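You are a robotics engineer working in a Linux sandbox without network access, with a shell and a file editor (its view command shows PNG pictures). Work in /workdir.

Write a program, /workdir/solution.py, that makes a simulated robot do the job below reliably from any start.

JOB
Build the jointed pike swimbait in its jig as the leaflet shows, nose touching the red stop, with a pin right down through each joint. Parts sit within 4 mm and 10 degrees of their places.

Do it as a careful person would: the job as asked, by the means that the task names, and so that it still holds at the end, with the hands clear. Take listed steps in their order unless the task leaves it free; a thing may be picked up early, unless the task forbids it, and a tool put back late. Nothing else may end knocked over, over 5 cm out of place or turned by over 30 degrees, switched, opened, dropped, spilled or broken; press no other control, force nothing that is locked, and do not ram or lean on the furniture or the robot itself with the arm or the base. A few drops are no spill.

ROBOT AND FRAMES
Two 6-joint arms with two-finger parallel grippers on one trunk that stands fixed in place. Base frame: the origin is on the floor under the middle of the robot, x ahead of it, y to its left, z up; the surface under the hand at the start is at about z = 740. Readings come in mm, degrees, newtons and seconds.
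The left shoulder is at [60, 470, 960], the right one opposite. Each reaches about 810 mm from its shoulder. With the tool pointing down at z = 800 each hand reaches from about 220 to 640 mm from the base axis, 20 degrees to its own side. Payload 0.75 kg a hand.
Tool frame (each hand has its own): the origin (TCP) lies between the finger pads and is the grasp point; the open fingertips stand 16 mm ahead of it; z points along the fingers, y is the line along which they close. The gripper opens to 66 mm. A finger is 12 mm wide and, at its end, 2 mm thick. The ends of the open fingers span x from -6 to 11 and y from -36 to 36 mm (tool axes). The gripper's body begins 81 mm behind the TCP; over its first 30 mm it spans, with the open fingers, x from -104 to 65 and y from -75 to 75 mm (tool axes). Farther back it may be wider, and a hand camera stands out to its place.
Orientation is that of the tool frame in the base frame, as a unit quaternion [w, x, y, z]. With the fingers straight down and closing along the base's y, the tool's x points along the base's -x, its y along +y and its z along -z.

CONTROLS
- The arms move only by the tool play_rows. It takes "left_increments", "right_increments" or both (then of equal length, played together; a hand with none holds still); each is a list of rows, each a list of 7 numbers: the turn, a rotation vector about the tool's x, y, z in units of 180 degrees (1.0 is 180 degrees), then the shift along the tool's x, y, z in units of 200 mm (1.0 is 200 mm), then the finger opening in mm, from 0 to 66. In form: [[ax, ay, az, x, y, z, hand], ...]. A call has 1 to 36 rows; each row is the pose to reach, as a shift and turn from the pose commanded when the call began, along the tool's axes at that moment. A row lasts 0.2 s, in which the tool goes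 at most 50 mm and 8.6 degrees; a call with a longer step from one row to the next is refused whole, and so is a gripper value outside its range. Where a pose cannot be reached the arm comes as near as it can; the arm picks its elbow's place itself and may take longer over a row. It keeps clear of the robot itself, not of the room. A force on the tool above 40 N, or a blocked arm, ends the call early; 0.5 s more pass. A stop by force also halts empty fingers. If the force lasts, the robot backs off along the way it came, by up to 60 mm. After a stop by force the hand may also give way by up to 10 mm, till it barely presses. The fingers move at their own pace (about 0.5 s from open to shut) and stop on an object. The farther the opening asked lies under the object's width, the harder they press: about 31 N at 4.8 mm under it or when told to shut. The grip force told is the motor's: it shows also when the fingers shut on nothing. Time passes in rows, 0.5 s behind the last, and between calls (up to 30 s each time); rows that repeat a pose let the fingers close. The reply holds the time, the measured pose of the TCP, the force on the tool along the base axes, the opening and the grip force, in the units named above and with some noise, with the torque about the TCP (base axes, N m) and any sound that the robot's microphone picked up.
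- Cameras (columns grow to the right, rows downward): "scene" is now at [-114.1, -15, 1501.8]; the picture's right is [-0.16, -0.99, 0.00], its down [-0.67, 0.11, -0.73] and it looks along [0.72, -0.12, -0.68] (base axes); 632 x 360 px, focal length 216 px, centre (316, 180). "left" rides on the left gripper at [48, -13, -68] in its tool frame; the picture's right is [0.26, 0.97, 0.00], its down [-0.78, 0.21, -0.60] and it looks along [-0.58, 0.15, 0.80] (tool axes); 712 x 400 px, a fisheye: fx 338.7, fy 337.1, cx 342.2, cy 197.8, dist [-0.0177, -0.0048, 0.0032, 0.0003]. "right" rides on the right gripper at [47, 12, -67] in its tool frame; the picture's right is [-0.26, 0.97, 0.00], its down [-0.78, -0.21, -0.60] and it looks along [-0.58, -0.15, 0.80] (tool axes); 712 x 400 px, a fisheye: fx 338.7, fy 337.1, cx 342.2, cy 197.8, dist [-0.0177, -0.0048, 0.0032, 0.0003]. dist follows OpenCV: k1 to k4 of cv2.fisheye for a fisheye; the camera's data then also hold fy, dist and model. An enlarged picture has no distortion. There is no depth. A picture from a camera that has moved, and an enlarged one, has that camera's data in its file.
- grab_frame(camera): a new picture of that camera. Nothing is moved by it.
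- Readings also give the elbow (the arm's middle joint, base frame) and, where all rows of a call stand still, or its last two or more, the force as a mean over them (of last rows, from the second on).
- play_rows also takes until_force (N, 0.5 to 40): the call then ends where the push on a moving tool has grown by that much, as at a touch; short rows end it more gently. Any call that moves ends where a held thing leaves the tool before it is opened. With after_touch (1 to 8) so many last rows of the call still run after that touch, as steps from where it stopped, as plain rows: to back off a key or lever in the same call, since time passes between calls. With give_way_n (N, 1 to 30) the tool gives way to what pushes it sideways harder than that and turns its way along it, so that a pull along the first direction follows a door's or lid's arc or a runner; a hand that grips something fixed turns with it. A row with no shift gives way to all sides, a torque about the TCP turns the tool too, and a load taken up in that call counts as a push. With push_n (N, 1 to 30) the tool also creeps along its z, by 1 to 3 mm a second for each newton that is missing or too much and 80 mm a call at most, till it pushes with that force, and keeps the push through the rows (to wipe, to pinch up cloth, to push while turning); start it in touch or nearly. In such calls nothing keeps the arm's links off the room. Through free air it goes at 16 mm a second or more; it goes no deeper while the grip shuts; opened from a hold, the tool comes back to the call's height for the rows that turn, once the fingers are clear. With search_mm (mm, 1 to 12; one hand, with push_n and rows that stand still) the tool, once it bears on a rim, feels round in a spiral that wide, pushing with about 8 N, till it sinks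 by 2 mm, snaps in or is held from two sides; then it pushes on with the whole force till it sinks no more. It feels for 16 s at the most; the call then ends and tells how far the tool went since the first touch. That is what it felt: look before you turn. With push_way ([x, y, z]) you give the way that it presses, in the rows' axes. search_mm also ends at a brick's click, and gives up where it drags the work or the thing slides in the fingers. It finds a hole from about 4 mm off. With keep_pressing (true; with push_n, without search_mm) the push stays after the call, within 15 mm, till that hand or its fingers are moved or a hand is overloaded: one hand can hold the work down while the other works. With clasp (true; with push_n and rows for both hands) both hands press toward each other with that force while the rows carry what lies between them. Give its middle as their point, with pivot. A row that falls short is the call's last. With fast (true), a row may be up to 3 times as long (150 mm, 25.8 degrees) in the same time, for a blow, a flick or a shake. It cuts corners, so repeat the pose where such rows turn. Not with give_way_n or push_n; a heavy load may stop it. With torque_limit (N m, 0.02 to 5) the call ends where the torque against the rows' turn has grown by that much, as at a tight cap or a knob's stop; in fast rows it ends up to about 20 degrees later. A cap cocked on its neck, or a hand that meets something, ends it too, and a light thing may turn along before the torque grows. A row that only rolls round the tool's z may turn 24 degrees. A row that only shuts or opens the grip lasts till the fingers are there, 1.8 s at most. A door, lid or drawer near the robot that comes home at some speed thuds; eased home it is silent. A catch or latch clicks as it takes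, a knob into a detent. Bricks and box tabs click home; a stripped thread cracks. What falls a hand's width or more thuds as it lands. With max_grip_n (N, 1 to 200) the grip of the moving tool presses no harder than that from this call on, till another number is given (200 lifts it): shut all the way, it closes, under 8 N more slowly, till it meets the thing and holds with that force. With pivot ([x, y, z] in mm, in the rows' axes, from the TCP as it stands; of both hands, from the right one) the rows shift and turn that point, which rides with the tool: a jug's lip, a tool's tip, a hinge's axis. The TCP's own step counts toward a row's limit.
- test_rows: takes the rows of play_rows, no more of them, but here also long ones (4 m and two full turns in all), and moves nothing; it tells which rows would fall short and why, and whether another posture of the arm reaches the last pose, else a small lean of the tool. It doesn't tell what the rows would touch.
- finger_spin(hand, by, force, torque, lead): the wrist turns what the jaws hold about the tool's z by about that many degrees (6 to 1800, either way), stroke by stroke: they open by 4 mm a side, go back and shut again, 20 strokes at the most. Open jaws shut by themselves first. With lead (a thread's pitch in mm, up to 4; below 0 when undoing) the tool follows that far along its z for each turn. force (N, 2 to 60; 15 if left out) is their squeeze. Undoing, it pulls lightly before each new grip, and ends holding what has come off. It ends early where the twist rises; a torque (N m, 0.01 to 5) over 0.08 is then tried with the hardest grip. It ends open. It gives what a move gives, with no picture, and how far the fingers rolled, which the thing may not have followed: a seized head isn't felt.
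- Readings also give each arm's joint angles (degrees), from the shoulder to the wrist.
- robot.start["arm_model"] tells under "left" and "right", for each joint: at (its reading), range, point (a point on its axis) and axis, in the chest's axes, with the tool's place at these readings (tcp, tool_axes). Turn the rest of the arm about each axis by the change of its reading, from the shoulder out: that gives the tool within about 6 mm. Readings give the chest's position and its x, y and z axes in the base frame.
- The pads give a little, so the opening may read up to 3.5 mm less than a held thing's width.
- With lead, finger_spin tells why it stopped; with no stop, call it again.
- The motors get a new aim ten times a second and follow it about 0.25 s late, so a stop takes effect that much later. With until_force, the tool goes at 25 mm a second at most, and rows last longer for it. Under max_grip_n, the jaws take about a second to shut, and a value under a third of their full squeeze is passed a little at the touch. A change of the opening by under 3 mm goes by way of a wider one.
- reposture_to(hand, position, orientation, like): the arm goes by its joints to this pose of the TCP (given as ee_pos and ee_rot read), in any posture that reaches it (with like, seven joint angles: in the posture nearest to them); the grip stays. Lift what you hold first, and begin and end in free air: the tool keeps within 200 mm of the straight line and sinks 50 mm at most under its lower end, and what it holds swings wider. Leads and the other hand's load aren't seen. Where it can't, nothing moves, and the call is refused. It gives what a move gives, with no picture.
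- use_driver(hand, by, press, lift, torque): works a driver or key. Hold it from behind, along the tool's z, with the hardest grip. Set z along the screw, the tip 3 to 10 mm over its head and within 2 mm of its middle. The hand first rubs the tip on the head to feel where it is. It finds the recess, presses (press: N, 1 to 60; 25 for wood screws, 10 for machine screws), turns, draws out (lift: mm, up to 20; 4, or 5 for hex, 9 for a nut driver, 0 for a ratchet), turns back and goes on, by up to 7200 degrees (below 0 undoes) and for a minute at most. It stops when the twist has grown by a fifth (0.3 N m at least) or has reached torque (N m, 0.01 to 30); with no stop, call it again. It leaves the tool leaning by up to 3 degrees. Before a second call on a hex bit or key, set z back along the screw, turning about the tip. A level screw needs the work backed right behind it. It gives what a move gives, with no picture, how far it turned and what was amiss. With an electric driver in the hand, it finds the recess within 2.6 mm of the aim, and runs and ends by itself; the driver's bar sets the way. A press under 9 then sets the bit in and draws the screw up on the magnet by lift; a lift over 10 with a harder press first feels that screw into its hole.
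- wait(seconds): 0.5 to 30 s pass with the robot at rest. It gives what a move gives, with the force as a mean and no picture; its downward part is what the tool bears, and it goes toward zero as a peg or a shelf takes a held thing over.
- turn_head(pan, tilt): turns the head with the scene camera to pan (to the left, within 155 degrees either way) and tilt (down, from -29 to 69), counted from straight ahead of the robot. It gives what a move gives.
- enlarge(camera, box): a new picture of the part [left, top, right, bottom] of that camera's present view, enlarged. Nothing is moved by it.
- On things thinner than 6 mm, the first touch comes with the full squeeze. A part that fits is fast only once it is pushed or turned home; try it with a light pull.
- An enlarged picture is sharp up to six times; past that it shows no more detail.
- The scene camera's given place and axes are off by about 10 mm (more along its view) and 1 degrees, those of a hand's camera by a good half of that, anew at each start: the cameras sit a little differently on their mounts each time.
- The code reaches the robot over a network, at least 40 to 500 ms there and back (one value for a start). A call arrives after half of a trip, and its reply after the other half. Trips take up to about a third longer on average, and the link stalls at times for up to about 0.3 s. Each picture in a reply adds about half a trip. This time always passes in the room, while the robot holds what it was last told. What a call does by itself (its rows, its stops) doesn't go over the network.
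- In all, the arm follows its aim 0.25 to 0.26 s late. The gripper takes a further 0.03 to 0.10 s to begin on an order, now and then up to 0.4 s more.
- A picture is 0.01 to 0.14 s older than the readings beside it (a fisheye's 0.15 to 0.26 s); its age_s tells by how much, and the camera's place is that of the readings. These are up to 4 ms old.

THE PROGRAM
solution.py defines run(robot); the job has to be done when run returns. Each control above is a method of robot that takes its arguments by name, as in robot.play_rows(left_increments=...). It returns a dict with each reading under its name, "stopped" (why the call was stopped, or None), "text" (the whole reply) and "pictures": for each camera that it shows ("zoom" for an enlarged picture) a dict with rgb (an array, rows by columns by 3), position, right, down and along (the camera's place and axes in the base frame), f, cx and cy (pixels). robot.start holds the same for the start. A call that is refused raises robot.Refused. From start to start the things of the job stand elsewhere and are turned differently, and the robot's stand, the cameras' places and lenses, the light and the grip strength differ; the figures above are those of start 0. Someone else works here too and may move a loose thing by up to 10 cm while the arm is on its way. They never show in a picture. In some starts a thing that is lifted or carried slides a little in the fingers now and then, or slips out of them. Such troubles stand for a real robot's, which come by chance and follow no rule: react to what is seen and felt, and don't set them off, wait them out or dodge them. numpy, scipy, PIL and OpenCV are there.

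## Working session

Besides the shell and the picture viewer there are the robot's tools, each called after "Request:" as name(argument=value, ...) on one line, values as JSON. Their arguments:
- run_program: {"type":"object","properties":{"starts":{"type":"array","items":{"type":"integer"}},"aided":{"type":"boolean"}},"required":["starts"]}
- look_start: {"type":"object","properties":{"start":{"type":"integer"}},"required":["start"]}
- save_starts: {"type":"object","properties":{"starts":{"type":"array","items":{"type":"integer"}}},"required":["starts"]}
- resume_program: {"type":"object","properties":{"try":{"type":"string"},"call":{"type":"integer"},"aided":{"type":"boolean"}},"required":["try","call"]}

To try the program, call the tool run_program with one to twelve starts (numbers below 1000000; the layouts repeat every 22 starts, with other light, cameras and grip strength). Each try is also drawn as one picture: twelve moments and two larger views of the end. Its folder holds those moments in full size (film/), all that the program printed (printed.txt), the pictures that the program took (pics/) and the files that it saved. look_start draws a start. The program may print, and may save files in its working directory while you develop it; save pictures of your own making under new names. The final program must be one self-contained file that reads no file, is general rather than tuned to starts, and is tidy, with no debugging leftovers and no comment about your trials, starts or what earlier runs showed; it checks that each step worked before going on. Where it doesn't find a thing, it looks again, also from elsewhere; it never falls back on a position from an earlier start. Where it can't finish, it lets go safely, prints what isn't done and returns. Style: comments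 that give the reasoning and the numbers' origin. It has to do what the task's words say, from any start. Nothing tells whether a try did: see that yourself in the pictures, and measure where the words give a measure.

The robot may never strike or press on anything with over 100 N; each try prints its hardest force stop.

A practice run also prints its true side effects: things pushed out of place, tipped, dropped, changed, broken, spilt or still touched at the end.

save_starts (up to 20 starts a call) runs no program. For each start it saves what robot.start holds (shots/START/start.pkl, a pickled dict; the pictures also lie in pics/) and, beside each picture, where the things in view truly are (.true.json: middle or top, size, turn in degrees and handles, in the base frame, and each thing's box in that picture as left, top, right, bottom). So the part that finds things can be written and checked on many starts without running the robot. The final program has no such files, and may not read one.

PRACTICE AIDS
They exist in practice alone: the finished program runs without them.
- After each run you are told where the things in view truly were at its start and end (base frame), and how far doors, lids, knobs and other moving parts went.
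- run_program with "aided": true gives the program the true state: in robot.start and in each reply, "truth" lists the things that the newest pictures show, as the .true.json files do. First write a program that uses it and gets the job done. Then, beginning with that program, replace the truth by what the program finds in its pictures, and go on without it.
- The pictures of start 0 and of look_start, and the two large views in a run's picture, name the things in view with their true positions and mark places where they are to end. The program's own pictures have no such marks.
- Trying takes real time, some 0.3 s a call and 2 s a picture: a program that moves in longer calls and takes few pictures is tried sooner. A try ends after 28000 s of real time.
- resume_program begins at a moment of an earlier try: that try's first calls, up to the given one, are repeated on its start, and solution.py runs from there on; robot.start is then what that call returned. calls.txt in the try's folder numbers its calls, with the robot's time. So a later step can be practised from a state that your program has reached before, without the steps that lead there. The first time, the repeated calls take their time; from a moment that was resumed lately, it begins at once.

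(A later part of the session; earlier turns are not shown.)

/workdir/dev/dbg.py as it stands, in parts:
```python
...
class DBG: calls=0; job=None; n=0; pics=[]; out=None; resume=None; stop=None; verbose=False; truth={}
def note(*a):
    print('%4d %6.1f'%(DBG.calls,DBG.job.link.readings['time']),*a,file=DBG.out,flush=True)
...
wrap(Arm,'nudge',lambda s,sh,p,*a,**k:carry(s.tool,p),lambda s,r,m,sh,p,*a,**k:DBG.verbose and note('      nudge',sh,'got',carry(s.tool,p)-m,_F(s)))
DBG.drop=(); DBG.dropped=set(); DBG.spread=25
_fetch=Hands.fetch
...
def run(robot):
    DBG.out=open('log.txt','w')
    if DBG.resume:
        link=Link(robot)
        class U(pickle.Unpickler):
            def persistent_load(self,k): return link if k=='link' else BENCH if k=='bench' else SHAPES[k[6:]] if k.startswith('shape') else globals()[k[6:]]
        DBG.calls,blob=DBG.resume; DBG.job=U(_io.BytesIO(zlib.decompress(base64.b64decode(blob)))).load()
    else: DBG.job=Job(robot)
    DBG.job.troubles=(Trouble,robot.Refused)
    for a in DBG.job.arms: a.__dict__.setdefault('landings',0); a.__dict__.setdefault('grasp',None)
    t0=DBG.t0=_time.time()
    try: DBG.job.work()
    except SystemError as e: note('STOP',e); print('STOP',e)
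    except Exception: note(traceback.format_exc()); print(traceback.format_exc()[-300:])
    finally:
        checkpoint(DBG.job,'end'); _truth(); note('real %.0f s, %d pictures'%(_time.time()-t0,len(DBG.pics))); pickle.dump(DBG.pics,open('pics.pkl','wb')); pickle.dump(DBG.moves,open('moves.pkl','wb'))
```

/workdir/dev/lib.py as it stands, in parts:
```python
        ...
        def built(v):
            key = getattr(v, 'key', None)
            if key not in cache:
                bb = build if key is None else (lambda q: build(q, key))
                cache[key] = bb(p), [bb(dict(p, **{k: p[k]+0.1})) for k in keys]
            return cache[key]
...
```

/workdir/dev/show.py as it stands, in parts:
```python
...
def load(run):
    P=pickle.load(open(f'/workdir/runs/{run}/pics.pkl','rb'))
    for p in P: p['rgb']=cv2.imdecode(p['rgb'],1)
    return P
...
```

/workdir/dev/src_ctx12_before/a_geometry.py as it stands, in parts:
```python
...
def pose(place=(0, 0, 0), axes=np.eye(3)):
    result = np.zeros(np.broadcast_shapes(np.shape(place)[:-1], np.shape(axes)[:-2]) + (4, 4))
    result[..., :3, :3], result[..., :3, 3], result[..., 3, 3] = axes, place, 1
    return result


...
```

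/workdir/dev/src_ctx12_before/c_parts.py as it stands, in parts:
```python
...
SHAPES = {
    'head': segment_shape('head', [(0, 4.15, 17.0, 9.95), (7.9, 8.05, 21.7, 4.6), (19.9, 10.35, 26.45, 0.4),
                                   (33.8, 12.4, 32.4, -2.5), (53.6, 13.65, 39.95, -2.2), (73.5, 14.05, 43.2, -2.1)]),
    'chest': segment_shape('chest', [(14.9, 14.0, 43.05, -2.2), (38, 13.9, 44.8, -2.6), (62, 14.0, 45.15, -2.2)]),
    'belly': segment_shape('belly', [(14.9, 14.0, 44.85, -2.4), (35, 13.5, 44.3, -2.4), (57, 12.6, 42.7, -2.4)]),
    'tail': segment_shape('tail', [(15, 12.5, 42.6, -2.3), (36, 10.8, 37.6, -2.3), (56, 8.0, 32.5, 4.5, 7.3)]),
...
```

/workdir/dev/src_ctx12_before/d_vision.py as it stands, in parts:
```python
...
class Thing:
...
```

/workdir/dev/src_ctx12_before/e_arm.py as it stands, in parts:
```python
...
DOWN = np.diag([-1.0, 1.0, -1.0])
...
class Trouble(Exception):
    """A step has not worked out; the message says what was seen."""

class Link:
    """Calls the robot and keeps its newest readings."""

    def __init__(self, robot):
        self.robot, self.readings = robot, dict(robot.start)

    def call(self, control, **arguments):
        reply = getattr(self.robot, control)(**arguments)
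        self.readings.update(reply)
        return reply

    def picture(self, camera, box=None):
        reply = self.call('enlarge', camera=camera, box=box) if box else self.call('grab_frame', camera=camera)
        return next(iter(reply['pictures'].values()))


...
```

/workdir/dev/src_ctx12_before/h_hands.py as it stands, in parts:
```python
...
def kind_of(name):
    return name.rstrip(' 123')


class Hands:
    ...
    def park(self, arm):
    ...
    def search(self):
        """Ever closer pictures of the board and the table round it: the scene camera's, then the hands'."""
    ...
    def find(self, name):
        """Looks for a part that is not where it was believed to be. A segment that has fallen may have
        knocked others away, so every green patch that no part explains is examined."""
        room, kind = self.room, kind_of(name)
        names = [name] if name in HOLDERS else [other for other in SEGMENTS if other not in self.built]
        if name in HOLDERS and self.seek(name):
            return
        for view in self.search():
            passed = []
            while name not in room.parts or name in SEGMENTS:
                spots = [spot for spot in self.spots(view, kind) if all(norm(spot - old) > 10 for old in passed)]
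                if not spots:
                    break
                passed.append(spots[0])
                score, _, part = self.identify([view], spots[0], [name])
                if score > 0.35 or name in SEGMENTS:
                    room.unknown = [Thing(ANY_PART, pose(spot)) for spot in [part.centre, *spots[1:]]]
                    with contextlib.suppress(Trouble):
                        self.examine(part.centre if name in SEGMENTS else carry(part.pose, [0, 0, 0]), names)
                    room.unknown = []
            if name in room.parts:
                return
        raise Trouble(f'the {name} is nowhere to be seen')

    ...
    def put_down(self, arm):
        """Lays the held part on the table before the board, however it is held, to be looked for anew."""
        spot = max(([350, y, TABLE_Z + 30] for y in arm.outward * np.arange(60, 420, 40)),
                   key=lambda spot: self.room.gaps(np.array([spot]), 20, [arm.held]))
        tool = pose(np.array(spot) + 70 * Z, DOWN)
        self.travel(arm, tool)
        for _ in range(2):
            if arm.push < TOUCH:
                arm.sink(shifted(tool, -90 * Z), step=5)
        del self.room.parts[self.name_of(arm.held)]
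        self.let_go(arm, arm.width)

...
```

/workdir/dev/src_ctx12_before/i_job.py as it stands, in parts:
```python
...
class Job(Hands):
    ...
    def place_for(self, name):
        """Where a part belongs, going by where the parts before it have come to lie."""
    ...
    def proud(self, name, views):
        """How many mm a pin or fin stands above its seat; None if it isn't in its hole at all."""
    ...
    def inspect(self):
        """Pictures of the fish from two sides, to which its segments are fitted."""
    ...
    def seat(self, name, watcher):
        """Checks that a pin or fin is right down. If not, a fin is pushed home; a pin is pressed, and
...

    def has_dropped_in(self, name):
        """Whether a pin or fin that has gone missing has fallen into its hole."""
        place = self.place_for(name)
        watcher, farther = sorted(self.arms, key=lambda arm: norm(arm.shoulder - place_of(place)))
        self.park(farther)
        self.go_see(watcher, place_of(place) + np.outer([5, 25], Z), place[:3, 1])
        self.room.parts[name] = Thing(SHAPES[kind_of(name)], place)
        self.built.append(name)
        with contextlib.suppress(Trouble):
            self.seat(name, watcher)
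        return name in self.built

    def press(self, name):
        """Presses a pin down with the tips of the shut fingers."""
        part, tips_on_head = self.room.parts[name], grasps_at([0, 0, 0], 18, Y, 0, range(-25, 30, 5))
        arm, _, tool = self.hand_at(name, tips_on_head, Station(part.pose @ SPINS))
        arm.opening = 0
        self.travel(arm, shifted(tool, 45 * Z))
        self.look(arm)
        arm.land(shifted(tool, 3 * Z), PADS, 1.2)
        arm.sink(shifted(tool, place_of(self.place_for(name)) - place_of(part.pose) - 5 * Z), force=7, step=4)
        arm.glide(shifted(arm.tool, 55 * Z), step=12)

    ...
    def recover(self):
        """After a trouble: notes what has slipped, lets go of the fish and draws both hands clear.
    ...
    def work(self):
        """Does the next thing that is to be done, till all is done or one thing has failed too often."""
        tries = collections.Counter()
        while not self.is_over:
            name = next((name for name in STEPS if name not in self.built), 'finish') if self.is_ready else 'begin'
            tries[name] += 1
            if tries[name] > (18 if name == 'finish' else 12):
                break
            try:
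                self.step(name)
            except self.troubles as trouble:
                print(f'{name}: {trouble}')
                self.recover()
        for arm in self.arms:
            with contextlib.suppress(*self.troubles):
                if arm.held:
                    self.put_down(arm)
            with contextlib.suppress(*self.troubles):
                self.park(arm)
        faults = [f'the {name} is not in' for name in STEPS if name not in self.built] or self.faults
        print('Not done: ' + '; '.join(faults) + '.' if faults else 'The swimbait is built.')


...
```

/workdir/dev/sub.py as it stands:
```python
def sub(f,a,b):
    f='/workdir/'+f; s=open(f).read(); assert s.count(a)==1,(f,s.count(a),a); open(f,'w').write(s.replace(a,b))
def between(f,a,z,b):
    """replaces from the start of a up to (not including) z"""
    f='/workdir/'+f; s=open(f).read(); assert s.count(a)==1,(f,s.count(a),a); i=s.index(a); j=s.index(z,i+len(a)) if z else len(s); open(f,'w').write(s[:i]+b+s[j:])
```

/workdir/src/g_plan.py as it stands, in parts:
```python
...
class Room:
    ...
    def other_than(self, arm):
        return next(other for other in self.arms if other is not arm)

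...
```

```bash
cd /workdir; python3 - <<'E'
exec(open('dev/sub.py').read())
between('src/i_job.py','    def has_dropped_in(self, name):','    def press(self, name):','''    def has_dropped_in(self, name):
        """Whether a pin or fin that has gone missing has fallen into its hole. From one side alone,
        a fin that stands beside the fish looks as if it had."""
        for arm in self.arms:
            self.park(arm)
        views = self.inspect()
        self.room.parts[name] = Thing(SHAPES[kind_of(name)], self.place_for(name))
        if self.proud(name, views) is None:
            del self.room.parts[name]
            return False
        self.built.append(name)
        self.seat(name, self.arms[0])
        return True

''')
sub('src/e_arm.py','''class Link:''','''class Missing(Trouble):
    """A part has not shown in a whole search."""


class Link:''')
sub('src/h_hands.py',"raise Trouble(f'the {name} is nowhere to be seen')","raise Missing(f'the {name} is nowhere to be seen')")
sub('src/i_job.py','''                print(f'{name}: {trouble}')
                self.recover()
        for arm in self.arms:
''','''                print(f'{name}: {trouble}')
                tries[name] += 3 * isinstance(trouble, Missing)  # three whole searches are enough
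                self.recover()
        for arm in 2 * self.arms:  # at first one hand may be in the other's way
''')
sub('src/h_hands.py','''        tool = pose(np.array(spot) + 70 * Z, DOWN)
''','''        tool = pose(np.array(spot) + 70 * Z, DOWN)
        self.park(self.room.other_than(arm))
''')
E
python3 dev/unused.py; awk 'length>120{print FILENAME": "FNR}' src/*.py; python3 dev/build.py dbg.py; cat dev/mock_extra.py 2>/dev/null | head; (python3 dev/mock.py 0 > /tmp/a0.txt 2>&1 & python3 dev/mock.py 4 > /tmp/a1.txt 2>&1; wait); cat /tmp/a0.txt /tmp/a1.txt
```

```text
2636 lines
_route=Room.route
def route(s,arm,goal,*a,**k):
    r=_route(s,arm,goal,*a,**k)
    if r is None:
        start,end=arm.joints(arm.reading),arm.joints(arm.reading_for(goal)); note('NOROUTE',arm.side,start.round(),end.round())
        shares = np.linspace(0, 1, 61); hump = np.minimum(1, 1.5 * np.sin(np.pi * shares))
        for lift,draw in((0,0),(50,0),(120,0),(50,.6),(120,1)):
            readings = shifted(arm.chain(start + np.outer(shares, end - start) + draw * np.outer(hump, [0,-25,25,0,0,0]))[2], lift * np.outer(hump, Z))
            angles, tools = arm.joints(readings), arm.truth_of(readings)
            g=s.gaps(*arm.balls(tools, arm.width, True), [arm.held]); o=s.gaps_to_other(arm,tools)
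The swimbait is built.
start 0 built 9 calls 336 sim 474 cpu 11
The swimbait is built.
start 4 built 9 calls 328 sim 448 cpu 10
```

```bash
cd /workdir; python3 - <<'E'
exec(open('dev/sub.py').read())
sub('dev/dbg.py',"DBG.drop=(); DBG.dropped=set(); DBG.spread=25","DBG.drop=(); DBG.pick=(); DBG.dropped=set(); DBG.spread=25")
sub('dev/dbg.py',"    t0=DBG.t0=_time.time()\n","    t0=DBG.t0=_time.time()\n    if DBG.pick: DBG.drop=(DBG.pick[int(abs(10*robot.start['left_ee_pos'][1]))%len(DBG.pick)],); note('WILL DROP',DBG.drop)\n")
E
python3 dev/build.py dbg.py "DBG.pick=('tail fin','dorsal fin')" "DBG.spread=35"; tail -n 3 solution.py; cat dev/build.py; cp -r src dev/src_ctx12a; cat dev/sm.sh
```

```text
2643 lines


DBG.spread=35
import glob,sys
s=''.join(open(f).read() for f in sorted(glob.glob('/workdir/src/[a-z]_*.py')))
for extra in sys.argv[1:]:
    s+='\n\n'+(open('/workdir/dev/'+extra).read() if extra.endswith('.py') else extra+'\n')
open('/workdir/solution.py','w').write(s)
compile(s,'solution.py','exec')
print(len(s.splitlines()),'lines')
#!/bin/bash
# dev/sm.sh RUN [pattern] : summary
grep "CHECKPOINT\|TROUBLE\|PRESS\|TRUE_UP\|NOT TAKEN\|real .* pictures${2:+\\|$2}" /workdir/runs/$1/log.txt | sed 's/=== CHECKPOINT/==/; s/real [0-9]* cpu.*//; s/  */ /g; s/\[ /[/g' | awk '{$2=""; print}' | cut -c1-${W:-110} | tr '\n' '|'; echo
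```

Request:
run_program(starts=[154,155,156,157,158,159,160,161,162,163], aided=true)

```text
start 154: the program ran to its end; ended at 1525 s after 585 calls; force stops 0; side effects: none; picture: runs/038_start154/film.png
truly, at the start (base frame, mm): pike head middle [379.0, 300.0, 761.0], turned -109.0 degrees; pike chest segment middle [467.0, 223.0, 773.0], turned -5.0 degrees; pike belly segment middle [389.0, 1.0, 762.0], turned -178.0 degrees; pike tail segment middle [585.0, 369.0, 772.0], turned 75.0 degrees; tail fin middle [600.0, 72.0, 774.0], turned -90.0 degrees; dorsal fin middle [600.0, -22.0, 779.0], turned -90.0 degrees; swimbait jig middle [485.0, 47.0, 771.0], turned -90.0 degrees; swimbait board middle [530.0, 50.0, 756.0], turned -90.0 degrees
truly, at the end (base frame, mm): pike head middle [484.0, 139.0, 790.0], turned -89.0 degrees; pike chest segment middle [484.0, 83.0, 791.0], turned -89.0 degrees; pike belly segment middle [485.0, 35.0, 791.0], turned -89.0 degrees; pike tail segment middle [486.0, -9.0, 790.0], turned -89.0 degrees; hinge pin middle [484.0, 108.0, 794.0], turned -8.0 degrees; hinge pin middle [484.0, 59.0, 794.0], turned -9.0 degrees; hinge pin middle [486.0, 13.0, 794.0], turned -18.0 degrees; tail fin middle [539.0, -109.0, 754.0], turned -118.0 degrees; dorsal fin middle [600.0, -22.0, 779.0], turned -90.0 degrees; yellow lead middle [520.0, -500.0, 742.0]; yellow lead middle [520.0, 515.0, 742.0]; black lead middle [521.0, 600.0, 742.0]; black lead middle [521.0, -415.0, 742.0]; yellow plug middle [648.0, -520.0, 747.0], turned -90.0 degrees; yellow plug middle [648.0, -480.0, 747.0], turned -90.0 degrees; black plug middle [646.0, 580.0, 747.0], turned -90.0 degrees
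tail fin: the tail fin has slipped out of the right hand
tail fin: no hand can bring the tail fin to its place
tail fin: no hand can bring the tail fin to its place
tail fin: no hand can bring the tail fin to its place
tail fin: no hand can bring the tail fin to its place
tail fin: no hand can bring the tail fin to its place
tail fin: no hand can bring the tail fin to its place
tail fin: no hand can bring the tail fin to its place
tail fin: no hand can bring the tail fin to its place
tail fin: no hand can bring the tail fin to its place
tail fin: no hand can bring the tail fin to its place
tail fin: no hand can bring the tail fin to its place
Not done: the tail fin is not in; the dorsal fin is not in.

start 155: the program ran to its end; ended at 1819 s after 1039 calls; force stops 0; side effects: none; picture: runs/038_start155/film.png
truly, at the start (base frame, mm): pike head middle [455.0, 333.0, 772.0], turned -76.0 degrees; pike chest segment middle [609.0, 330.0, 773.0], turned -9.0 degrees; pike belly segment middle [442.0, -223.0, 773.0], turned 150.0 degrees; pike tail segment middle [519.0, 341.0, 772.0], turned -115.0 degrees; tail fin middle [600.0, 72.0, 774.0], turned -90.0 degrees; dorsal fin middle [600.0, -22.0, 779.0], turned -90.0 degrees; swimbait jig middle [485.0, 47.0, 771.0], turned -90.0 degrees; swimbait board middle [530.0, 50.0, 756.0], turned -90.0 degrees
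truly, at the end (base frame, mm): pike head middle [484.0, 138.0, 790.0], turned -90.0 degrees; pike chest segment middle [484.0, 83.0, 791.0], turned -90.0 degrees; pike belly segment middle [483.0, 36.0, 791.0], turned -89.0 degrees; pike tail segment middle [484.0, -11.0, 790.0], turned -91.0 degrees; hinge pin middle [483.0, 108.0, 794.0], turned -6.0 degrees; hinge pin middle [483.0, 59.0, 794.0], turned -10.0 degrees; hinge pin middle [483.0, 13.0, 794.0], turned -12.0 degrees; tail fin middle [484.0, -58.0, 794.0], turned -90.0 degrees; dorsal fin middle [484.0, -12.0, 815.0], turned -91.0 degrees; yellow lead middle [520.0, -500.0, 742.0]; yellow lead middle [520.0, 515.0, 742.0]; black lead middle [521.0, 600.0, 742.0]; black lead middle [521.0, -415.0, 742.0]; yellow plug middle [648.0, -520.0, 747.0], turned -90.0 degrees; yellow plug middle [648.0, -480.0, 747.0], turned -90.0 degrees; black plug middle [646.0, -435.0, 747.0], turned -90.0 degrees
tail fin: the fingers shut to 0.2 mm instead of on the tail fin
tail fin: the part in the left hand can't be made out
tail fin: the part in the left hand can't be made out
tail fin: the part in the left hand can't be made out
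tail fin: the tail fin has slipped out of the left hand
tail fin: the left arm was stopped (stopped in row 4 (left hand): the held thing left the tool; the commanded pose is now the measured one)
tail fin: the tail fin has slipped out of the right hand
tail fin: no hand can bring the tail fin to its place
dorsal fin: the dorsal fin doesn't find its hole
dorsal fin: the dorsal fin and its hole can't be made out
dorsal fin: the dorsal fin and its hole can't be made out
dorsal fin: the dorsal fin and its hole can't be made out
The swimbait is built.

start 156: the program ran to its end; ended at 1276 s after 684 calls; force stops 0; side effects: none; picture: runs/038_start156/film.png
truly, at the start (base frame, mm): pike head middle [588.0, 174.0, 772.0], turned 177.0 degrees; pike chest segment middle [607.0, 277.0, 773.0], turned -134.0 degrees; pike belly segment middle [382.0, 155.0, 765.0], turned -25.0 degrees; pike tail segment middle [526.0, 433.0, 751.0], turned 34.0 degrees; hinge pin middle [559.0, -139.0, 772.0], turned -90.0 degrees; hinge pin middle [559.0, -174.0, 772.0], turned -90.0 degrees; hinge pin middle [559.0, -209.0, 772.0], turned -90.0 degrees; tail fin middle [600.0, 73.0, 774.0], turned -90.0 degrees; dorsal fin middle [600.0, -22.0, 779.0], turned -90.0 degrees; swimbait jig middle [485.0, 48.0, 771.0], turned -90.0 degrees; swimbait board middle [530.0, 50.0, 756.0], turned -90.0 degrees; black lead middle [521.0, -415.0, 742.0]; black plug middle [646.0, -395.0, 747.0], turned -90.0 degrees; yellow lead middle [521.0, -500.0, 742.0]
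truly, at the end (base frame, mm): pike head middle [482.0, 139.0, 790.0], turned -90.0 degrees; pike chest segment middle [483.0, 83.0, 791.0], turned -89.0 degrees; pike belly segment middle [483.0, 36.0, 791.0], turned -88.0 degrees; pike tail segment middle [485.0, -9.0, 790.0], turned -91.0 degrees; hinge pin middle [482.0, 108.0, 794.0], turned -35.0 degrees; hinge pin middle [483.0, 58.0, 794.0], turned -11.0 degrees; hinge pin middle [484.0, 14.0, 794.0], turned -101.0 degrees; tail fin middle [485.0, -56.0, 793.0], turned -89.0 degrees; dorsal fin middle [485.0, -11.0, 815.0], turned -92.0 degrees; yellow lead middle [520.0, 515.0, 742.0]; yellow lead middle [521.0, -500.0, 742.0]; black lead middle [520.0, 600.0, 742.0]; black lead middle [521.0, -415.0, 742.0]; yellow plug middle [648.0, -520.0, 747.0], turned -90.0 degrees; yellow plug middle [648.0, 535.0, 747.0], turned -90.0 degrees; yellow plug middle [648.0, 495.0, 747.0], turned -90.0 degrees
tail fin: the tail fin has slipped out of the right hand
The swimbait is built.

start 157: the program ran to its end; ended at 771 s after 501 calls; force stops 0; side effects: none; picture: runs/038_start157/film.png
truly, at the start (base frame, mm): pike head middle [402.0, 339.0, 771.0], turned 150.0 degrees; pike chest segment middle [484.0, 357.0, 773.0], turned 95.0 degrees; pike belly segment middle [440.0, -220.0, 773.0], turned 14.0 degrees; pike tail segment middle [447.0, 267.0, 772.0], turned -50.0 degrees; tail fin middle [600.0, 72.0, 774.0], turned -90.0 degrees; dorsal fin middle [600.0, -22.0, 779.0], turned -90.0 degrees; swimbait jig middle [485.0, 47.0, 771.0], turned -90.0 degrees; swimbait board middle [530.0, 50.0, 756.0], turned -90.0 degrees
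truly, at the end (base frame, mm): pike head middle [484.0, 139.0, 790.0], turned -90.0 degrees; pike chest segment middle [483.0, 83.0, 791.0], turned -90.0 degrees; pike belly segment middle [484.0, 36.0, 791.0], turned -90.0 degrees; pike tail segment middle [484.0, -9.0, 790.0], turned -90.0 degrees; hinge pin middle [484.0, 108.0, 794.0], turned -11.0 degrees; hinge pin middle [483.0, 58.0, 794.0], turned -13.0 degrees; hinge pin middle [484.0, 14.0, 794.0], turned -21.0 degrees; tail fin middle [484.0, -56.0, 793.0], turned -91.0 degrees; dorsal fin middle [485.0, -11.0, 815.0], turned -90.0 degrees; yellow lead middle [520.0, -500.0, 742.0]; yellow lead middle [520.0, 515.0, 742.0]; black lead middle [521.0, 600.0, 742.0]; black lead middle [521.0, -415.0, 742.0]; yellow plug middle [648.0, -520.0, 747.0], turned -90.0 degrees; yellow plug middle [648.0, -480.0, 747.0], turned -90.0 degrees; black plug middle [646.0, -435.0, 747.0], turned -90.0 degrees
tail fin: the tail fin has slipped out of the right hand
The swimbait is built.

start 158: the program ran to its end; ended at 1315 s after 725 calls; force stops 0; side effects: none; picture: runs/038_start158/film.png
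truly, at the start (base frame, mm): pike head middle [387.0, 75.0, 765.0], turned -167.0 degrees; pike chest segment middle [562.0, 203.0, 773.0], turned 66.0 degrees; pike belly segment middle [373.0, 193.0, 762.0], turned -39.0 degrees; pike tail segment middle [500.0, 429.0, 772.0], turned -30.0 degrees; tail fin middle [600.0, 122.0, 774.0], turned -90.0 degrees; dorsal fin middle [600.0, 28.0, 779.0], turned -90.0 degrees; swimbait jig middle [485.0, 97.0, 771.0], turned -90.0 degrees; swimbait board middle [530.0, 100.0, 756.0], turned -90.0 degrees
truly, at the end (base frame, mm): pike head middle [483.0, 189.0, 790.0], turned -90.0 degrees; pike chest segment middle [485.0, 133.0, 791.0], turned -89.0 degrees; pike belly segment middle [486.0, 86.0, 791.0], turned -89.0 degrees; pike tail segment middle [486.0, 41.0, 790.0], turned -93.0 degrees; hinge pin middle [484.0, 158.0, 794.0], turned -145.0 degrees; hinge pin middle [485.0, 108.0, 794.0], turned -10.0 degrees; hinge pin middle [487.0, 64.0, 794.0], turned -78.0 degrees; tail fin middle [487.0, -9.0, 777.0], turned -115.0 degrees; dorsal fin middle [486.0, 40.0, 815.0], turned -93.0 degrees; yellow lead middle [520.0, 565.0, 742.0]; yellow lead middle [520.0, -450.0, 742.0]; black lead middle [521.0, 650.0, 742.0]; black lead middle [521.0, -365.0, 742.0]; yellow plug middle [648.0, -470.0, 747.0], turned -90.0 degrees; yellow plug middle [648.0, 545.0, 747.0], turned -90.0 degrees; yellow plug middle [648.0, 585.0, 747.0], turned -90.0 degrees
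tail fin: the tail fin has slipped out of the right hand
finish: the fingers shut to 0.0 mm instead of on the tail fin
finish: the fingers shut to 0.0 mm instead of on the tail fin
finish: the fingers shut to 0.2 mm instead of on the tail fin
finish: the right hand finds no place to look from
finish: the right hand finds no place to look from
finish: the right hand finds no place to look from
finish: the right hand finds no place to look from
finish: the right hand finds no place to look from
finish: the right hand finds no place to look from
finish: the right hand finds no place to look from
finish: the fingers shut to 0.0 mm instead of on the tail fin
finish: the tail fin is not in its hole
finish: the tail fin is not in its hole
finish: the tail fin is not in its hole
finish: the tail fin is not in its hole
finish: the tail fin is not in its hole
finish: the tail fin is not in its hole
finish: the tail fin is not in its hole
Not done: the tail fin is not right down; the nose is off the stop.

start 159: the program ran to its end; ended at 1554 s after 690 calls; force stops 0; side effects: none; picture: runs/038_start159/film.png
truly, at the start (base frame, mm): pike head middle [530.0, 284.0, 772.0], turned -102.0 degrees; pike chest segment middle [575.0, 177.0, 773.0], turned -109.0 degrees; pike belly segment middle [625.0, -256.0, 773.0], turned -64.0 degrees; pike tail segment middle [476.0, 426.0, 761.0], turned -83.0 degrees; tail fin middle [600.0, 72.0, 774.0], turned -90.0 degrees; dorsal fin middle [600.0, -22.0, 779.0], turned -90.0 degrees; swimbait jig middle [485.0, 47.0, 771.0], turned -90.0 degrees; swimbait board middle [530.0, 50.0, 756.0], turned -90.0 degrees; black lead middle [521.0, -415.0, 742.0]
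truly, at the end (base frame, mm): pike head middle [496.0, 142.0, 791.0], turned -80.0 degrees; pike chest segment middle [507.0, 87.0, 792.0], turned -80.0 degrees; pike belly segment middle [516.0, 40.0, 792.0], turned -79.0 degrees; pike tail segment middle [525.0, -4.0, 789.0], turned -77.0 degrees; hinge pin middle [503.0, 112.0, 795.0], turned -2.0 degrees; hinge pin middle [512.0, 64.0, 795.0], turned -2.0 degrees; hinge pin middle [522.0, 19.0, 794.0], turned 0.0 degrees; tail fin middle [338.0, -67.0, 753.0], turned 179.0 degrees; dorsal fin middle [600.0, -21.0, 779.0], turned -90.0 degrees; yellow lead middle [520.0, 515.0, 742.0]; yellow lead middle [520.0, -500.0, 742.0]; black lead middle [521.0, 600.0, 742.0]; black lead middle [521.0, -415.0, 742.0]; yellow plug middle [648.0, 535.0, 747.0], turned -90.0 degrees; yellow plug middle [648.0, 495.0, 747.0], turned -90.0 degrees; yellow plug middle [648.0, -520.0, 747.0], turned -90.0 degrees
tail fin: the tail fin has slipped out of the right hand
tail fin: the right hand doesn't get at the tail fin
tail fin: the right hand doesn't get at the tail fin
tail fin: the right hand doesn't get at the tail fin
tail fin: the fingers shut to 2.7 mm instead of on the tail fin
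tail fin: no hand can bring the tail fin to its place
tail fin: the tail fin and its hole can't be made out
tail fin: the tail fin and its hole can't be made out
tail fin: the tail fin and its hole can't be made out
tail fin: the tail fin and its hole can't be made out
tail fin: the tail fin and its hole can't be made out
tail fin: the tail fin and its hole can't be made out
Not done: the tail fin is not in; the dorsal fin is not in.

start 160: the program ran to its end; ended at 1213 s after 633 calls; force stops 0; side effects: none; picture: runs/038_start160/film.png
truly, at the start (base frame, mm): pike head middle [369.0, 293.0, 752.0], turned 55.0 degrees; pike chest segment middle [556.0, 302.0, 773.0], turned -5.0 degrees; pike belly segment middle [550.0, -278.0, 773.0], turned -83.0 degrees; pike tail segment middle [395.0, 129.0, 761.0], turned 99.0 degrees; tail fin middle [600.0, 72.0, 774.0], turned -90.0 degrees; dorsal fin middle [600.0, -22.0, 779.0], turned -90.0 degrees; swimbait jig middle [485.0, 47.0, 771.0], turned -90.0 degrees; swimbait board middle [530.0, 50.0, 756.0], turned -90.0 degrees; black lead middle [521.0, -415.0, 742.0]
truly, at the end (base frame, mm): pike head middle [483.0, 139.0, 790.0], turned -90.0 degrees; pike chest segment middle [482.0, 83.0, 791.0], turned -90.0 degrees; pike belly segment middle [483.0, 36.0, 791.0], turned -90.0 degrees; pike tail segment middle [484.0, -9.0, 790.0], turned -88.0 degrees; hinge pin middle [483.0, 108.0, 794.0], turned -12.0 degrees; hinge pin middle [482.0, 59.0, 794.0], turned -13.0 degrees; hinge pin middle [483.0, 14.0, 794.0], turned -19.0 degrees; tail fin middle [484.0, -56.0, 789.0], turned -93.0 degrees; dorsal fin middle [484.0, -10.0, 815.0], turned -88.0 degrees;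 yellow lead middle [520.0, 515.0, 742.0]; black lead middle [521.0, 600.0, 742.0]; yellow lead middle [520.0, -500.0, 742.0]; black lead middle [521.0, -415.0, 742.0]; yellow plug middle [648.0, 535.0, 747.0], turned -90.0 degrees; black plug middle [646.0, 580.0, 747.0], turned -90.0 degrees; yellow plug middle [648.0, 495.0, 747.0], turned -90.0 degrees
head: the part in the left hand can't be made out
head: the left arm was stopped (stopped in row 1 (left hand): the held thing left the tool; the commanded pose is now the measured one)
head: the head has slipped out of the left hand
tail fin: the tail fin has slipped out of the right hand
tail fin: the fingers shut to 0.2 mm instead of on the tail fin
The swimbait is built.

start 161: the program ran to its end; ended at 1091 s after 658 calls; force stops 0; side effects: none; picture: runs/038_start161/film.png
truly, at the start (base frame, mm): pike head middle [446.0, 310.0, 772.0], turned 139.0 degrees; pike chest segment middle [624.0, 370.0, 773.0], turned -8.0 degrees; pike belly segment middle [629.0, -263.0, 773.0], turned -1.0 degrees; pike tail segment middle [382.0, 202.0, 763.0], turned 11.0 degrees; tail fin middle [600.0, 72.0, 774.0], turned -90.0 degrees; dorsal fin middle [600.0, -22.0, 779.0], turned -90.0 degrees; swimbait jig middle [485.0, 47.0, 771.0], turned -90.0 degrees; yellow lead middle [520.0, -500.0, 742.0]; swimbait board middle [530.0, 50.0, 756.0], turned -90.0 degrees
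truly, at the end (base frame, mm): pike head middle [484.0, 139.0, 790.0], turned -89.0 degrees; pike chest segment middle [483.0, 83.0, 791.0], turned -90.0 degrees; pike belly segment middle [485.0, 36.0, 791.0], turned -90.0 degrees; pike tail segment middle [486.0, -10.0, 790.0], turned -90.0 degrees; hinge pin middle [484.0, 109.0, 794.0], turned -11.0 degrees; hinge pin middle [484.0, 59.0, 794.0], turned -11.0 degrees; hinge pin middle [485.0, 13.0, 794.0], turned -11.0 degrees; tail fin middle [484.0, -57.0, 793.0], turned -94.0 degrees; dorsal fin middle [486.0, -12.0, 815.0], turned -91.0 degrees; yellow lead middle [520.0, 515.0, 742.0]; black lead middle [521.0, 600.0, 742.0]; yellow lead middle [520.0, -500.0, 742.0]; black lead middle [521.0, -415.0, 742.0]; yellow plug middle [648.0, 535.0, 747.0], turned -90.0 degrees; black plug middle [646.0, 580.0, 747.0], turned -90.0 degrees; yellow plug middle [648.0, 495.0, 747.0], turned -90.0 degrees
dorsal fin: the dorsal fin has slipped out of the right hand
The swimbait is built.

start 162: the program ran to its end; ended at 1149 s after 617 calls; force stops 0; side effects: none; picture: runs/038_start162/film.png
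truly, at the start (base frame, mm): pike head middle [385.0, 85.0, 761.0], turned -127.0 degrees; pike chest segment middle [478.0, 366.0, 766.0], turned -71.0 degrees; pike belly segment middle [385.0, -34.0, 766.0], turned 5.0 degrees; pike tail segment middle [625.0, 121.0, 772.0], turned 125.0 degrees; hinge pin middle [559.0, -189.0, 772.0], turned -90.0 degrees; hinge pin middle [559.0, -224.0, 772.0], turned -90.0 degrees; hinge pin middle [559.0, -259.0, 772.0], turned -90.0 degrees; tail fin middle [600.0, 22.0, 774.0], turned -90.0 degrees; dorsal fin middle [600.0, -72.0, 779.0], turned -90.0 degrees; swimbait jig middle [485.0, -3.0, 771.0], turned -90.0 degrees; swimbait board middle [530.0, 0.0, 756.0], turned -90.0 degrees; black lead middle [521.0, -465.0, 742.0]; black plug middle [646.0, -445.0, 747.0], turned -90.0 degrees
truly, at the end (base frame, mm): pike head middle [483.0, 89.0, 790.0], turned -89.0 degrees; pike chest segment middle [483.0, 33.0, 791.0], turned -90.0 degrees; pike belly segment middle [484.0, -15.0, 791.0], turned -90.0 degrees; pike tail segment middle [484.0, -60.0, 790.0], turned -92.0 degrees; hinge pin middle [483.0, 59.0, 794.0], turned -12.0 degrees; hinge pin middle [483.0, 9.0, 794.0], turned -11.0 degrees; hinge pin middle [484.0, -37.0, 794.0], turned -18.0 degrees; tail fin middle [483.0, -107.0, 789.0], turned -92.0 degrees; dorsal fin middle [484.0, -62.0, 815.0], turned -91.0 degrees; black lead middle [521.0, 550.0, 742.0]; yellow lead middle [520.0, -550.0, 742.0]; yellow lead middle [520.0, 465.0, 742.0]; black lead middle [521.0, -465.0, 742.0]; black plug middle [646.0, 530.0, 747.0], turned -90.0 degrees; black plug middle [646.0, 570.0, 747.0], turned -90.0 degrees; yellow plug middle [648.0, 485.0, 747.0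], turned -90.0 degrees
tail fin: the part in the left hand can't be made out
tail fin: the part in the left hand can't be made out
tail fin: the part in the left hand can't be made out
tail fin: the part in the left hand can't be made out
tail fin: the right arm does not reach
tail fin: the tail fin has slipped out of the right hand
tail fin: the right arm does not reach
tail fin: the right hand stays 12 mm off its goal
The swimbait is built.

start 163: the program ran to its end; ended at 1064 s after 633 calls; force stops 0; side effects: none; picture: runs/038_start163/film.png
truly, at the start (base frame, mm): pike head middle [329.0, 71.0, 752.0], turned 127.0 degrees; pike chest segment middle [606.0, 225.0, 773.0], turned -43.0 degrees; pike belly segment middle [595.0, -254.0, 773.0], turned 10.0 degrees; pike tail segment middle [616.0, 305.0, 772.0], turned -118.0 degrees; hinge pin middle [559.0, -139.0, 772.0], turned -90.0 degrees; tail fin middle [600.0, 72.0, 774.0], turned -90.0 degrees; black lead middle [521.0, 600.0, 742.0]; yellow lead middle [520.0, 515.0, 742.0]; black lead middle [521.0, -415.0, 742.0]; swimbait jig middle [485.0, 47.0, 771.0], turned -90.0 degrees; black plug middle [646.0, 620.0, 747.0], turned -90.0 degrees; black plug middle [646.0, 580.0, 747.0], turned -90.0 degrees; yellow plug middle [648.0, 535.0, 747.0], turned -90.0 degrees; swimbait board middle [530.0, 50.0, 756.0], turned -90.0 degrees; yellow plug middle [648.0, 495.0, 747.0], turned -90.0 degrees; yellow lead middle [520.0, -500.0, 742.0]
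truly, at the end (base frame, mm): pike head middle [482.0, 139.0, 790.0], turned -89.0 degrees; pike chest segment middle [482.0, 84.0, 791.0], turned -89.0 degrees; pike belly segment middle [482.0, 36.0, 791.0], turned -90.0 degrees; pike tail segment middle [483.0, -8.0, 790.0], turned -90.0 degrees; hinge pin middle [482.0, 109.0, 794.0], turned 12.0 degrees; hinge pin middle [482.0, 59.0, 794.0], turned -10.0 degrees; hinge pin middle [483.0, 14.0, 794.0], turned -11.0 degrees; tail fin middle [483.0, -56.0, 793.0], turned -90.0 degrees; dorsal fin middle [483.0, -11.0, 815.0], turned -90.0 degrees; yellow lead middle [520.0, 515.0, 742.0]; black lead middle [521.0, 600.0, 742.0]; yellow lead middle [520.0, -500.0, 742.0]; black lead middle [521.0, -415.0, 742.0]; yellow plug middle [648.0, 535.0, 747.0], turned -90.0 degrees; black plug middle [646.0, 580.0, 747.0], turned -90.0 degrees; yellow plug middle [648.0, -520.0, 747.0], turned -90.0 degrees
dorsal fin: the dorsal fin has slipped out of the right hand
The swimbait is built.
```

```bash
cd /workdir; grep -h "WILL DROP\|DROP " runs/038*/log.txt | cut -c1-120; for s in 155 162; do echo "== $s"; awk '/CHECKPOINT tail fin/{f=1} f{print; n++} n>62{exit}' runs/038_start$s/log.txt | grep -v "align\|TRUTH" | cut -c1-175; done
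```

```text
   0    0.0 WILL DROP ('tail fin',)
 333  628.0 DROP tail fin [224.3  25.5  68.8] r[ 0.   0.2 -0.4]
   0    0.0 WILL DROP ('tail fin',)
 502  841.2 DROP tail fin [206.1  31.8  69.8] r[-0.5  0.1 -0.5]
   0    0.0 WILL DROP ('tail fin',)
 363  634.5 DROP tail fin [223.8 -20.6  69.4] r[ 0.6 -0.1 -1.3]
   0    0.0 WILL DROP ('tail fin',)
 365  533.0 DROP tail fin [222.3  17.3  68.2] r[-0.2  0.  -0.7]
   0    0.0 WILL DROP ('tail fin',)
 324  491.3 DROP tail fin [219.7  20.4  69. ] r[0.3 0.3 0.2]
   0    0.0 WILL DROP ('tail fin',)
 361  675.5 DROP tail fin [205.6  -7.   68.2] r[ 0.5 -0.3 -0.9]
   0    0.0 WILL DROP ('tail fin',)
 375  697.5 DROP tail fin [169.9   2.1  66.7] r[-0.1 -0.4 -1.8]
   0    0.0 WILL DROP ('dorsal fin',)
 487  778.4 DROP dorsal fin [196.3  29.   89.6] r[-0.3 -2.1 -3.1]
   0    0.0 WILL DROP ('tail fin',)
 446  791.5 DROP tail fin [184.2 -12.9 107. ] r[ 0.5 -0.2 -0.8]
   0    0.0 WILL DROP ('dorsal fin',)
 508  822.9 DROP dorsal fin [177.7 -26.2 121.5] r[-0.5 -0.3 -2. ]
== 155
 308  452.6 === CHECKPOINT tail fin real 815 cpu 71
 308  452.6 take tail fin left at [-0.5  0.   7. ] tilt 35 camera up
 310  464.8 travel l [ 67.7 111.8  75.3] r[-165.6  -23.3  -52.2] miss [ 1.2 -0.   0.6] q [ -26.   53.   53.  -33.   52. -120.] F[-8.7  4.   0.7] w66.1 g0
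 311  464.8 track tail fin pics [73] 0.88 [ 76.2 115.9   5.1] r[-0.5  0.3 -0.5] moved [ 1.2  0.8  0.4  0.3  0.5 -0.5]
 312  466.6    glide l miss [ 0.3 -0.5  3.6] F[ 0.2 -1.7  1.1] w22.2 g0 
 312  466.6 settle l None 1 miss [ 0.3 -0.5  3.6] F[ 0.2 -1.7  1.1] w22.2 g0
 313  466.6 track tail fin pics [74] 0.89 [ 76.3 115.8   5.5] r[ 0.4  0.2 -0.2] moved [ 0.1 -0.1  0.5 -0.1 -0.9  0.3]
 314  468.1    glide l miss [-0.3 -0.4 -3.3] F[-8.   3.3  1.8] w22.2 g0 
 314  468.1 settle l None 1 miss [-0.3 -0.4 -3.3] F[-8.   3.3  1.8] w22.2 g0
 318  472.2 sink l True 4 miss [1.6 1.8 1.1] F[ 2.4 -0.2  1.7] w22.2 g0
 319  473.0    glide l miss [-0.6 -1.6 -4.9] F[-0.6  0.3 -2.1] w22.2 g0 
 320  473.8 settle l None 2 miss [-0.1 -0.3 -0. ] F[-1.3  0.  -3.2] w22.2 g0
 324  477.9 sink l True 4 miss [-1.5  0.6  0.1] F[ 2.1 -0.8  1. ] w22.2 g0
 325  479.1 fingers l F[ 2.7 -1.   3.7] w5.4 g28
 326  480.3    glide l miss [-1.5 -1.9 -1.8] F[-3.4  1.5 -3.2] w5.4 g28  held [ 75.6 116.    9.7] r[0.5 1.  0.2]
 327  481.5    glide l miss [-0.5 -1.7 -2.8] F[-1.   0.7 -3.2] w5.4 g28  held [ 76.8 116.1  12.9] r[0.1 0.2 0.4]
 328  482.8    glide l miss [2.  1.6 5.5] F[-0.3  0.6 -2.6] w5.4 g28  held [ 79.3 119.5  24.4] r[1.2 0.2 0.1]
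 328  482.8 draw_out True 3 F[-0.3  0.6 -2.6] w5.4 g28
 329  484.4    glide l miss [ 1.1  1.2 -1.3] F[-1.1  0.1 -2.9] w5.4 g28  held [ 80.4 120.7  65.1] r[1.3 0.  0.1]
 330  488.9 travel l [136.1 -25.  125.1] r[-170.8   -2.6  -54.9] miss [ 0.3 -2.9  1.3] q [ -39.   36.   76.  -36.   48. -113.] F[ 5.7 -5.  -0.9] w5.6 g28
 331  488.9 take tail fin right at [24.  0.  2.] tilt 35 camera up
 332  491.4 travel r [209.7 -44.2 167.1] r[ -17.8 -144.4   -6.2] miss [-1.1 -2.3 -3.1] q [ 43.  30.  79.  25.  47. 134.] F[ 5.6  4.5 -0.8] w65.9 g0
 334  491.4 grip tail fin pics [76, 77] 0.40 moved (tool axes) [-1.2  0.4 -0.3  5.9 -4.9 -6.2]
 335  494.7    glide r miss [0.9 1.8 2.6] F[-4.5 -3.3  1.8] w19.7 g0 
 335  494.7 settle r None 1 miss [0.9 1.8 2.6] F[-4.5 -3.3  1.8] w19.7 g0
 337  494.7 grip tail fin pics [78, 79] 0.57 moved (tool axes) [-3.  -1.4  0.   1.4 -3.2 -8. ]
 338  498.0    glide r miss [0.1 2.4 1.3] F[-5.4 -4.7  1.7] w19.8 g0 
 339  498.8 settle r None 2 miss [-0.4  0.1 -1.5] F[-0.6  0.1  1.1] w19.6 g0
 340  499.6    glide r miss [-0.2  1.3  0.2] F[-4.1 -4.1  0.3] w19.6 g0 
 346  504.6 settle r None 7 miss [ 0.2  0.5 -1.2] F[-4.9 -3.5  0.6] w19.5 g0
 347  505.9 fingers r F[-3.2 -0.8  0.9] w0.2 g22
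 349  507.9 fingers r F[-1.2 -1.3 -0.6] w20.0 g0
 350  509.5    glide r miss [1.8 2.2 0.9] F[ 5.6  4.1 -0.8] w20.2 g0 
 350  509.5 TROUBLE the fingers shut to 0.2 mm instead of on the tail fin
 351  511.6    glide l miss [ 2.   1.2 -4.4] F[-0.4  1.1 -3. ] w5.8 g28  held [144.3 -27.  157.5] r[-3.4  8.   1.4]
 352  513.6    glide r miss [ 1.1  3.  -1.8] F[ 1.5  1.2 -2. ] w20.2 g0 
 352  513.6 === CHECKPOINT tail fin real 907 cpu 80
 354  522.0 travel l [198.3 -25.9 126.2] r[-163.6    0.2  -65.5] miss [-1.2 -2.1  0.1] q [ -43.   41.   70.  -44.   42. -109.] F[-4.1  4.2  1.3] w5.8 g28
 355  522.0 take tail fin right at [24.  0.  2.] tilt 30 camera up
 356  526.2 travel r [265.7 -24.7 168.3] r[   1.2 -149.9    1. ] miss [-0.3 -0.4 -2.4] q [ 35.  32.  73.  28.  63. 114.] F[-4.6 -3.9 -0.6] w66.1 g0
 358  526.2 grip tail fin pics [81, 82] 0.41 moved (tool axes) [-1.8 -3.   0.8 -4.1  1.8 -5. ]
 359  529.6    glide r miss [-1.1 -2.3  1.5] F[-4.9 -3.6  0.2] w19.5 g0 
 360  530.5 settle r None 2 miss [0.  0.9 1.4] F[-3.4 -3.2 -0.7] w19.5 g0
 362  530.5 TROUBLE the part in the left hand can't be made out
 363  534.2    glide r miss [ 2.7  3.4 -1.3] F[ 1.5  1.6 -2.4] w19.5 g0 
 363  534.2 === CHECKPOINT tail fin real 940 cpu 86
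 364  538.4 travel l [199.4 -30.1 127.5] r[-159.4    4.7  -60.8] miss [-1.4 -1.3 -1.4] q [ -44.   39.   74.  -41.   36. -106.] F[ 4.5 -4.3 -2.1] w5.8 g28
== 162
 336  554.6 === CHECKPOINT tail fin real 934 cpu 102
 336  554.6 take tail fin left at [-0.5  0.   7. ] tilt 45 camera up
 337  564.5 travel l [ 66.3 111.4  73.6] r[-159.3  -22.4  -66. ] miss [ 2.1 -2.3  0.6] q [ -29.   58.   50.  -42.   48. -109.] F[-7.3  3.5  1. ] w66.0 g0
 338  564.5 track tail fin pics [75] 0.88 [ 76.8 115.4   4.3] r[-1.4 -1.2 -0.4] moved [ 0.7  0.2  0.3 -1.2  1.4 -0.4]
 339  566.4    glide l miss [-0.   3.2  5.1] F[-1.9  1.3  2. ] w22.9 g0 
 340  567.3 settle l None 2 miss [ 0.4 -1.8 -2. ] F[ 0.9 -0.6  1.2] w22.9 g0
 341  567.3 track tail fin pics [76] 0.87 [ 76.6 115.5   4.5] r[-1.5 -0.8 -0.5] moved [ 0.   0.2  0.1  0.4  0.1 -0.1]
 342  569.0    glide l miss [ 0.4 -0.1 -1.4] F[-6.9  3.   2.3] w22.9 g0 
 342  569.0 settle l None 1 miss [ 0.4 -0.1 -1.4] F[-6.9  3.   2.3] w22.9 g0
 344  571.1 sink l True 2 miss [0.3 0.3 1. ] F[-4.8  2.5  2.6] w22.9 g0
 345  572.4 fingers l F[-2.4  0.3  2.1] w5.7 g33
 346  573.6    glide l miss [-0.3 -1.4 -2.6] F[-8.6  4.5  0.3] w5.7 g33  held [ 77.2 116.6   7.9] r[-0.1  0.1 -0.2]
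 347  574.9    glide l miss [-0.8 -1.5 -5.3] F[ 6.2 -5.1 -4.2] w5.7 g33  held [ 76.6 116.5   8.6] r[-0.2 -0.1  0.2]
 348  576.1    glide l miss [-0.3 -1.6 -2.7] F[-2.5  0.3 -4. ] w5.7 g33  held [ 77.1 116.4  11.9] r[-0.1 -0.1  0.1]
 349  577.4    glide l miss [0.4 2.8 6.2] F[-0.2 -0.4 -2. ] w5.7 g33  held [ 77.9 120.9  24.1] r[ 1.  -0.3  0.3]
 349  577.4 draw_out True 4 F[-0.2 -0.4 -2. ] w5.7 g33
 350  579.0    glide l miss [-0.4  1.2 -0.4] F[ 0.3 -0.8 -2.7] w5.7 g32  held [ 77.5 122.2  65.7] r[ 1.3 -0.5  0.2]
 351  583.9 travel l [ 99.8 -25.1 125.3] r[-166.    -1.3  -68.6] miss [ 0.9 -1.8  0.3] q [-38.  38.  77. -48.  47. -96.] F[ 5.3 -3.  -1.6] w5.7 g33
 352  583.9 take tail fin right at [24.  0.  2.] tilt 30 camera up
 354  590.7 travel r [167.7 -39.6 171.2] r[ -19.5 -149.1   -4.6] miss [-1.9 -1.4  0.5] q [ 41.  30.  74.  24.  53. 135.] F[-2.6 -1.2  0.2] w65.3 g0
 356  590.7 TROUBLE the part in the left hand can't be made out
 356  590.7 === CHECKPOINT tail fin real 988 cpu 110
 357  597.0 travel l [ 99.8 -25.1 125.3] r[-166.    -1.3  -68.6] miss [ 2.2 -2.6  2.5] q [-38.  38.  78. -49.  46. -95.] F[ 0.6 -1.1  0.8] w5.7 g33
 358  597.0 take tail fin right at [24.  0.  2.] tilt 30 camera up
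 359  599.0 travel r [168.8 -43.4 170.5] r[ -20.4 -149.3   -5.4] miss [ 2.   0.7 -0.8] q [ 42.  29.  76.  22.  52. 137.] F[ 5.4  3.8 -0.5] w65.3 g0
 361  599.0 TROUBLE the part in the left hand can't be made out
 361  599.0 === CHECKPOINT tail fin real 1006 cpu 115
 362  605.2 travel l [ 99.8 -25.1 125.3] r[-166.    -1.3  -68.6] miss [ 0.8 -2.4 -0.2] q [-38.  38.  78. -48.  47. -95.] F[-0.9 -0.3 -0.5] w5.7 g33
 363  605.2 take tail fin right at [24.  0.  2.] tilt 30 camera up
 364  607.2 travel r [168.  -43.2 168.2] r[ -20.2 -148.9   -5.1] miss [-0.1 -0.7  0.3] q [ 42.  29.  76.  23.  51. 136.] F[-0.7 -1.4  1.2] w65.3 g0
 366  607.2 TROUBLE the part in the left hand can't be made out
 366  607.2 === CHECKPOINT tail fin real 1026 cpu 120
 367  614.3 travel l [ 99.8 -25.1 125.3] r[-166.    -1.3  -68.6] miss [ 0.7 -2.   0.7] q [-38.  38.  78. -49.  46. -95.] F[-2.7  1.2 -0.3] w5.7 g33
 368  614.3 take tail fin right at [24.  0.  2.] tilt 30 camera up
 369  616.4 travel r [167.7 -42.5 169. ] r[ -20.  -149.2   -5. ] miss [ 0.7 -1.1  0.8] q [ 42.  29.  76.  22.  52. 137.] F[-4.3 -3.8 -1.1] w65.3 g0
 371  616.4 TROUBLE the part in the left hand can't be made out
 373  627.0 travel l [  70.  -133.4   71.3] r[ 127.1 -127.4    0. ] miss [ 0.6 -0.1  4.7] q [-55.  38.  75.   2.  68. -52.] F[-3.4  4.3  0. ] w5.7 g33
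 381  635.5 sink l False 8 miss [-0.3  0.1 57.6] F[-0.5  3.   5.4] w5.7 g33
 383  637.5 fingers l F[ 0.8 -1.   0.3] w22.0 g0
 384  639.2    glide l miss [-0.6 -0.9 -0.3] F[ 0.3 -0.2 -1.8] w22.0 g0 
 384  639.2 === CHECKPOINT tail fin real 1070 cpu 126
```

```bash
cd /workdir; python3 - <<'E'
import json
for t in json.load(open('shots/0/pics/000_scene.true.json'))['things']:
    if 'fin' in t['name']: print(t)
E
for s in 156 157 160 162 155; do grep TRUTH runs/038_start$s/log.txt | tail -n 1 | grep -o "tail fin[^;]*;"; done
```

```text
{'name': 'tail fin', 'centre': [600.0, 72.0, 774.0], 'size': [62.0, 7.0, 44.0], 'yaw': -90.0, 'tilt': 3, 'foot_top_z': [751.0, 798.0], 'box': [270, 192, 283, 199]}
{'name': 'dorsal fin', 'centre': [600.0, -22.0, 779.0], 'size': [26.0, 4.0, 36.0], 'yaw': -90.0, 'tilt': 0, 'foot_top_z': [761.0, 797.0]}
tail fin [233.   1.  24.] y1 t6;
tail fin [233.  -1.  24.] y-1 t6;
tail fin [233.   0.  20.] y-2 t176;
tail fin [234.  -2.  20.] y-2 t175;
tail fin [234.  -1.  25.] y0 t5;
```

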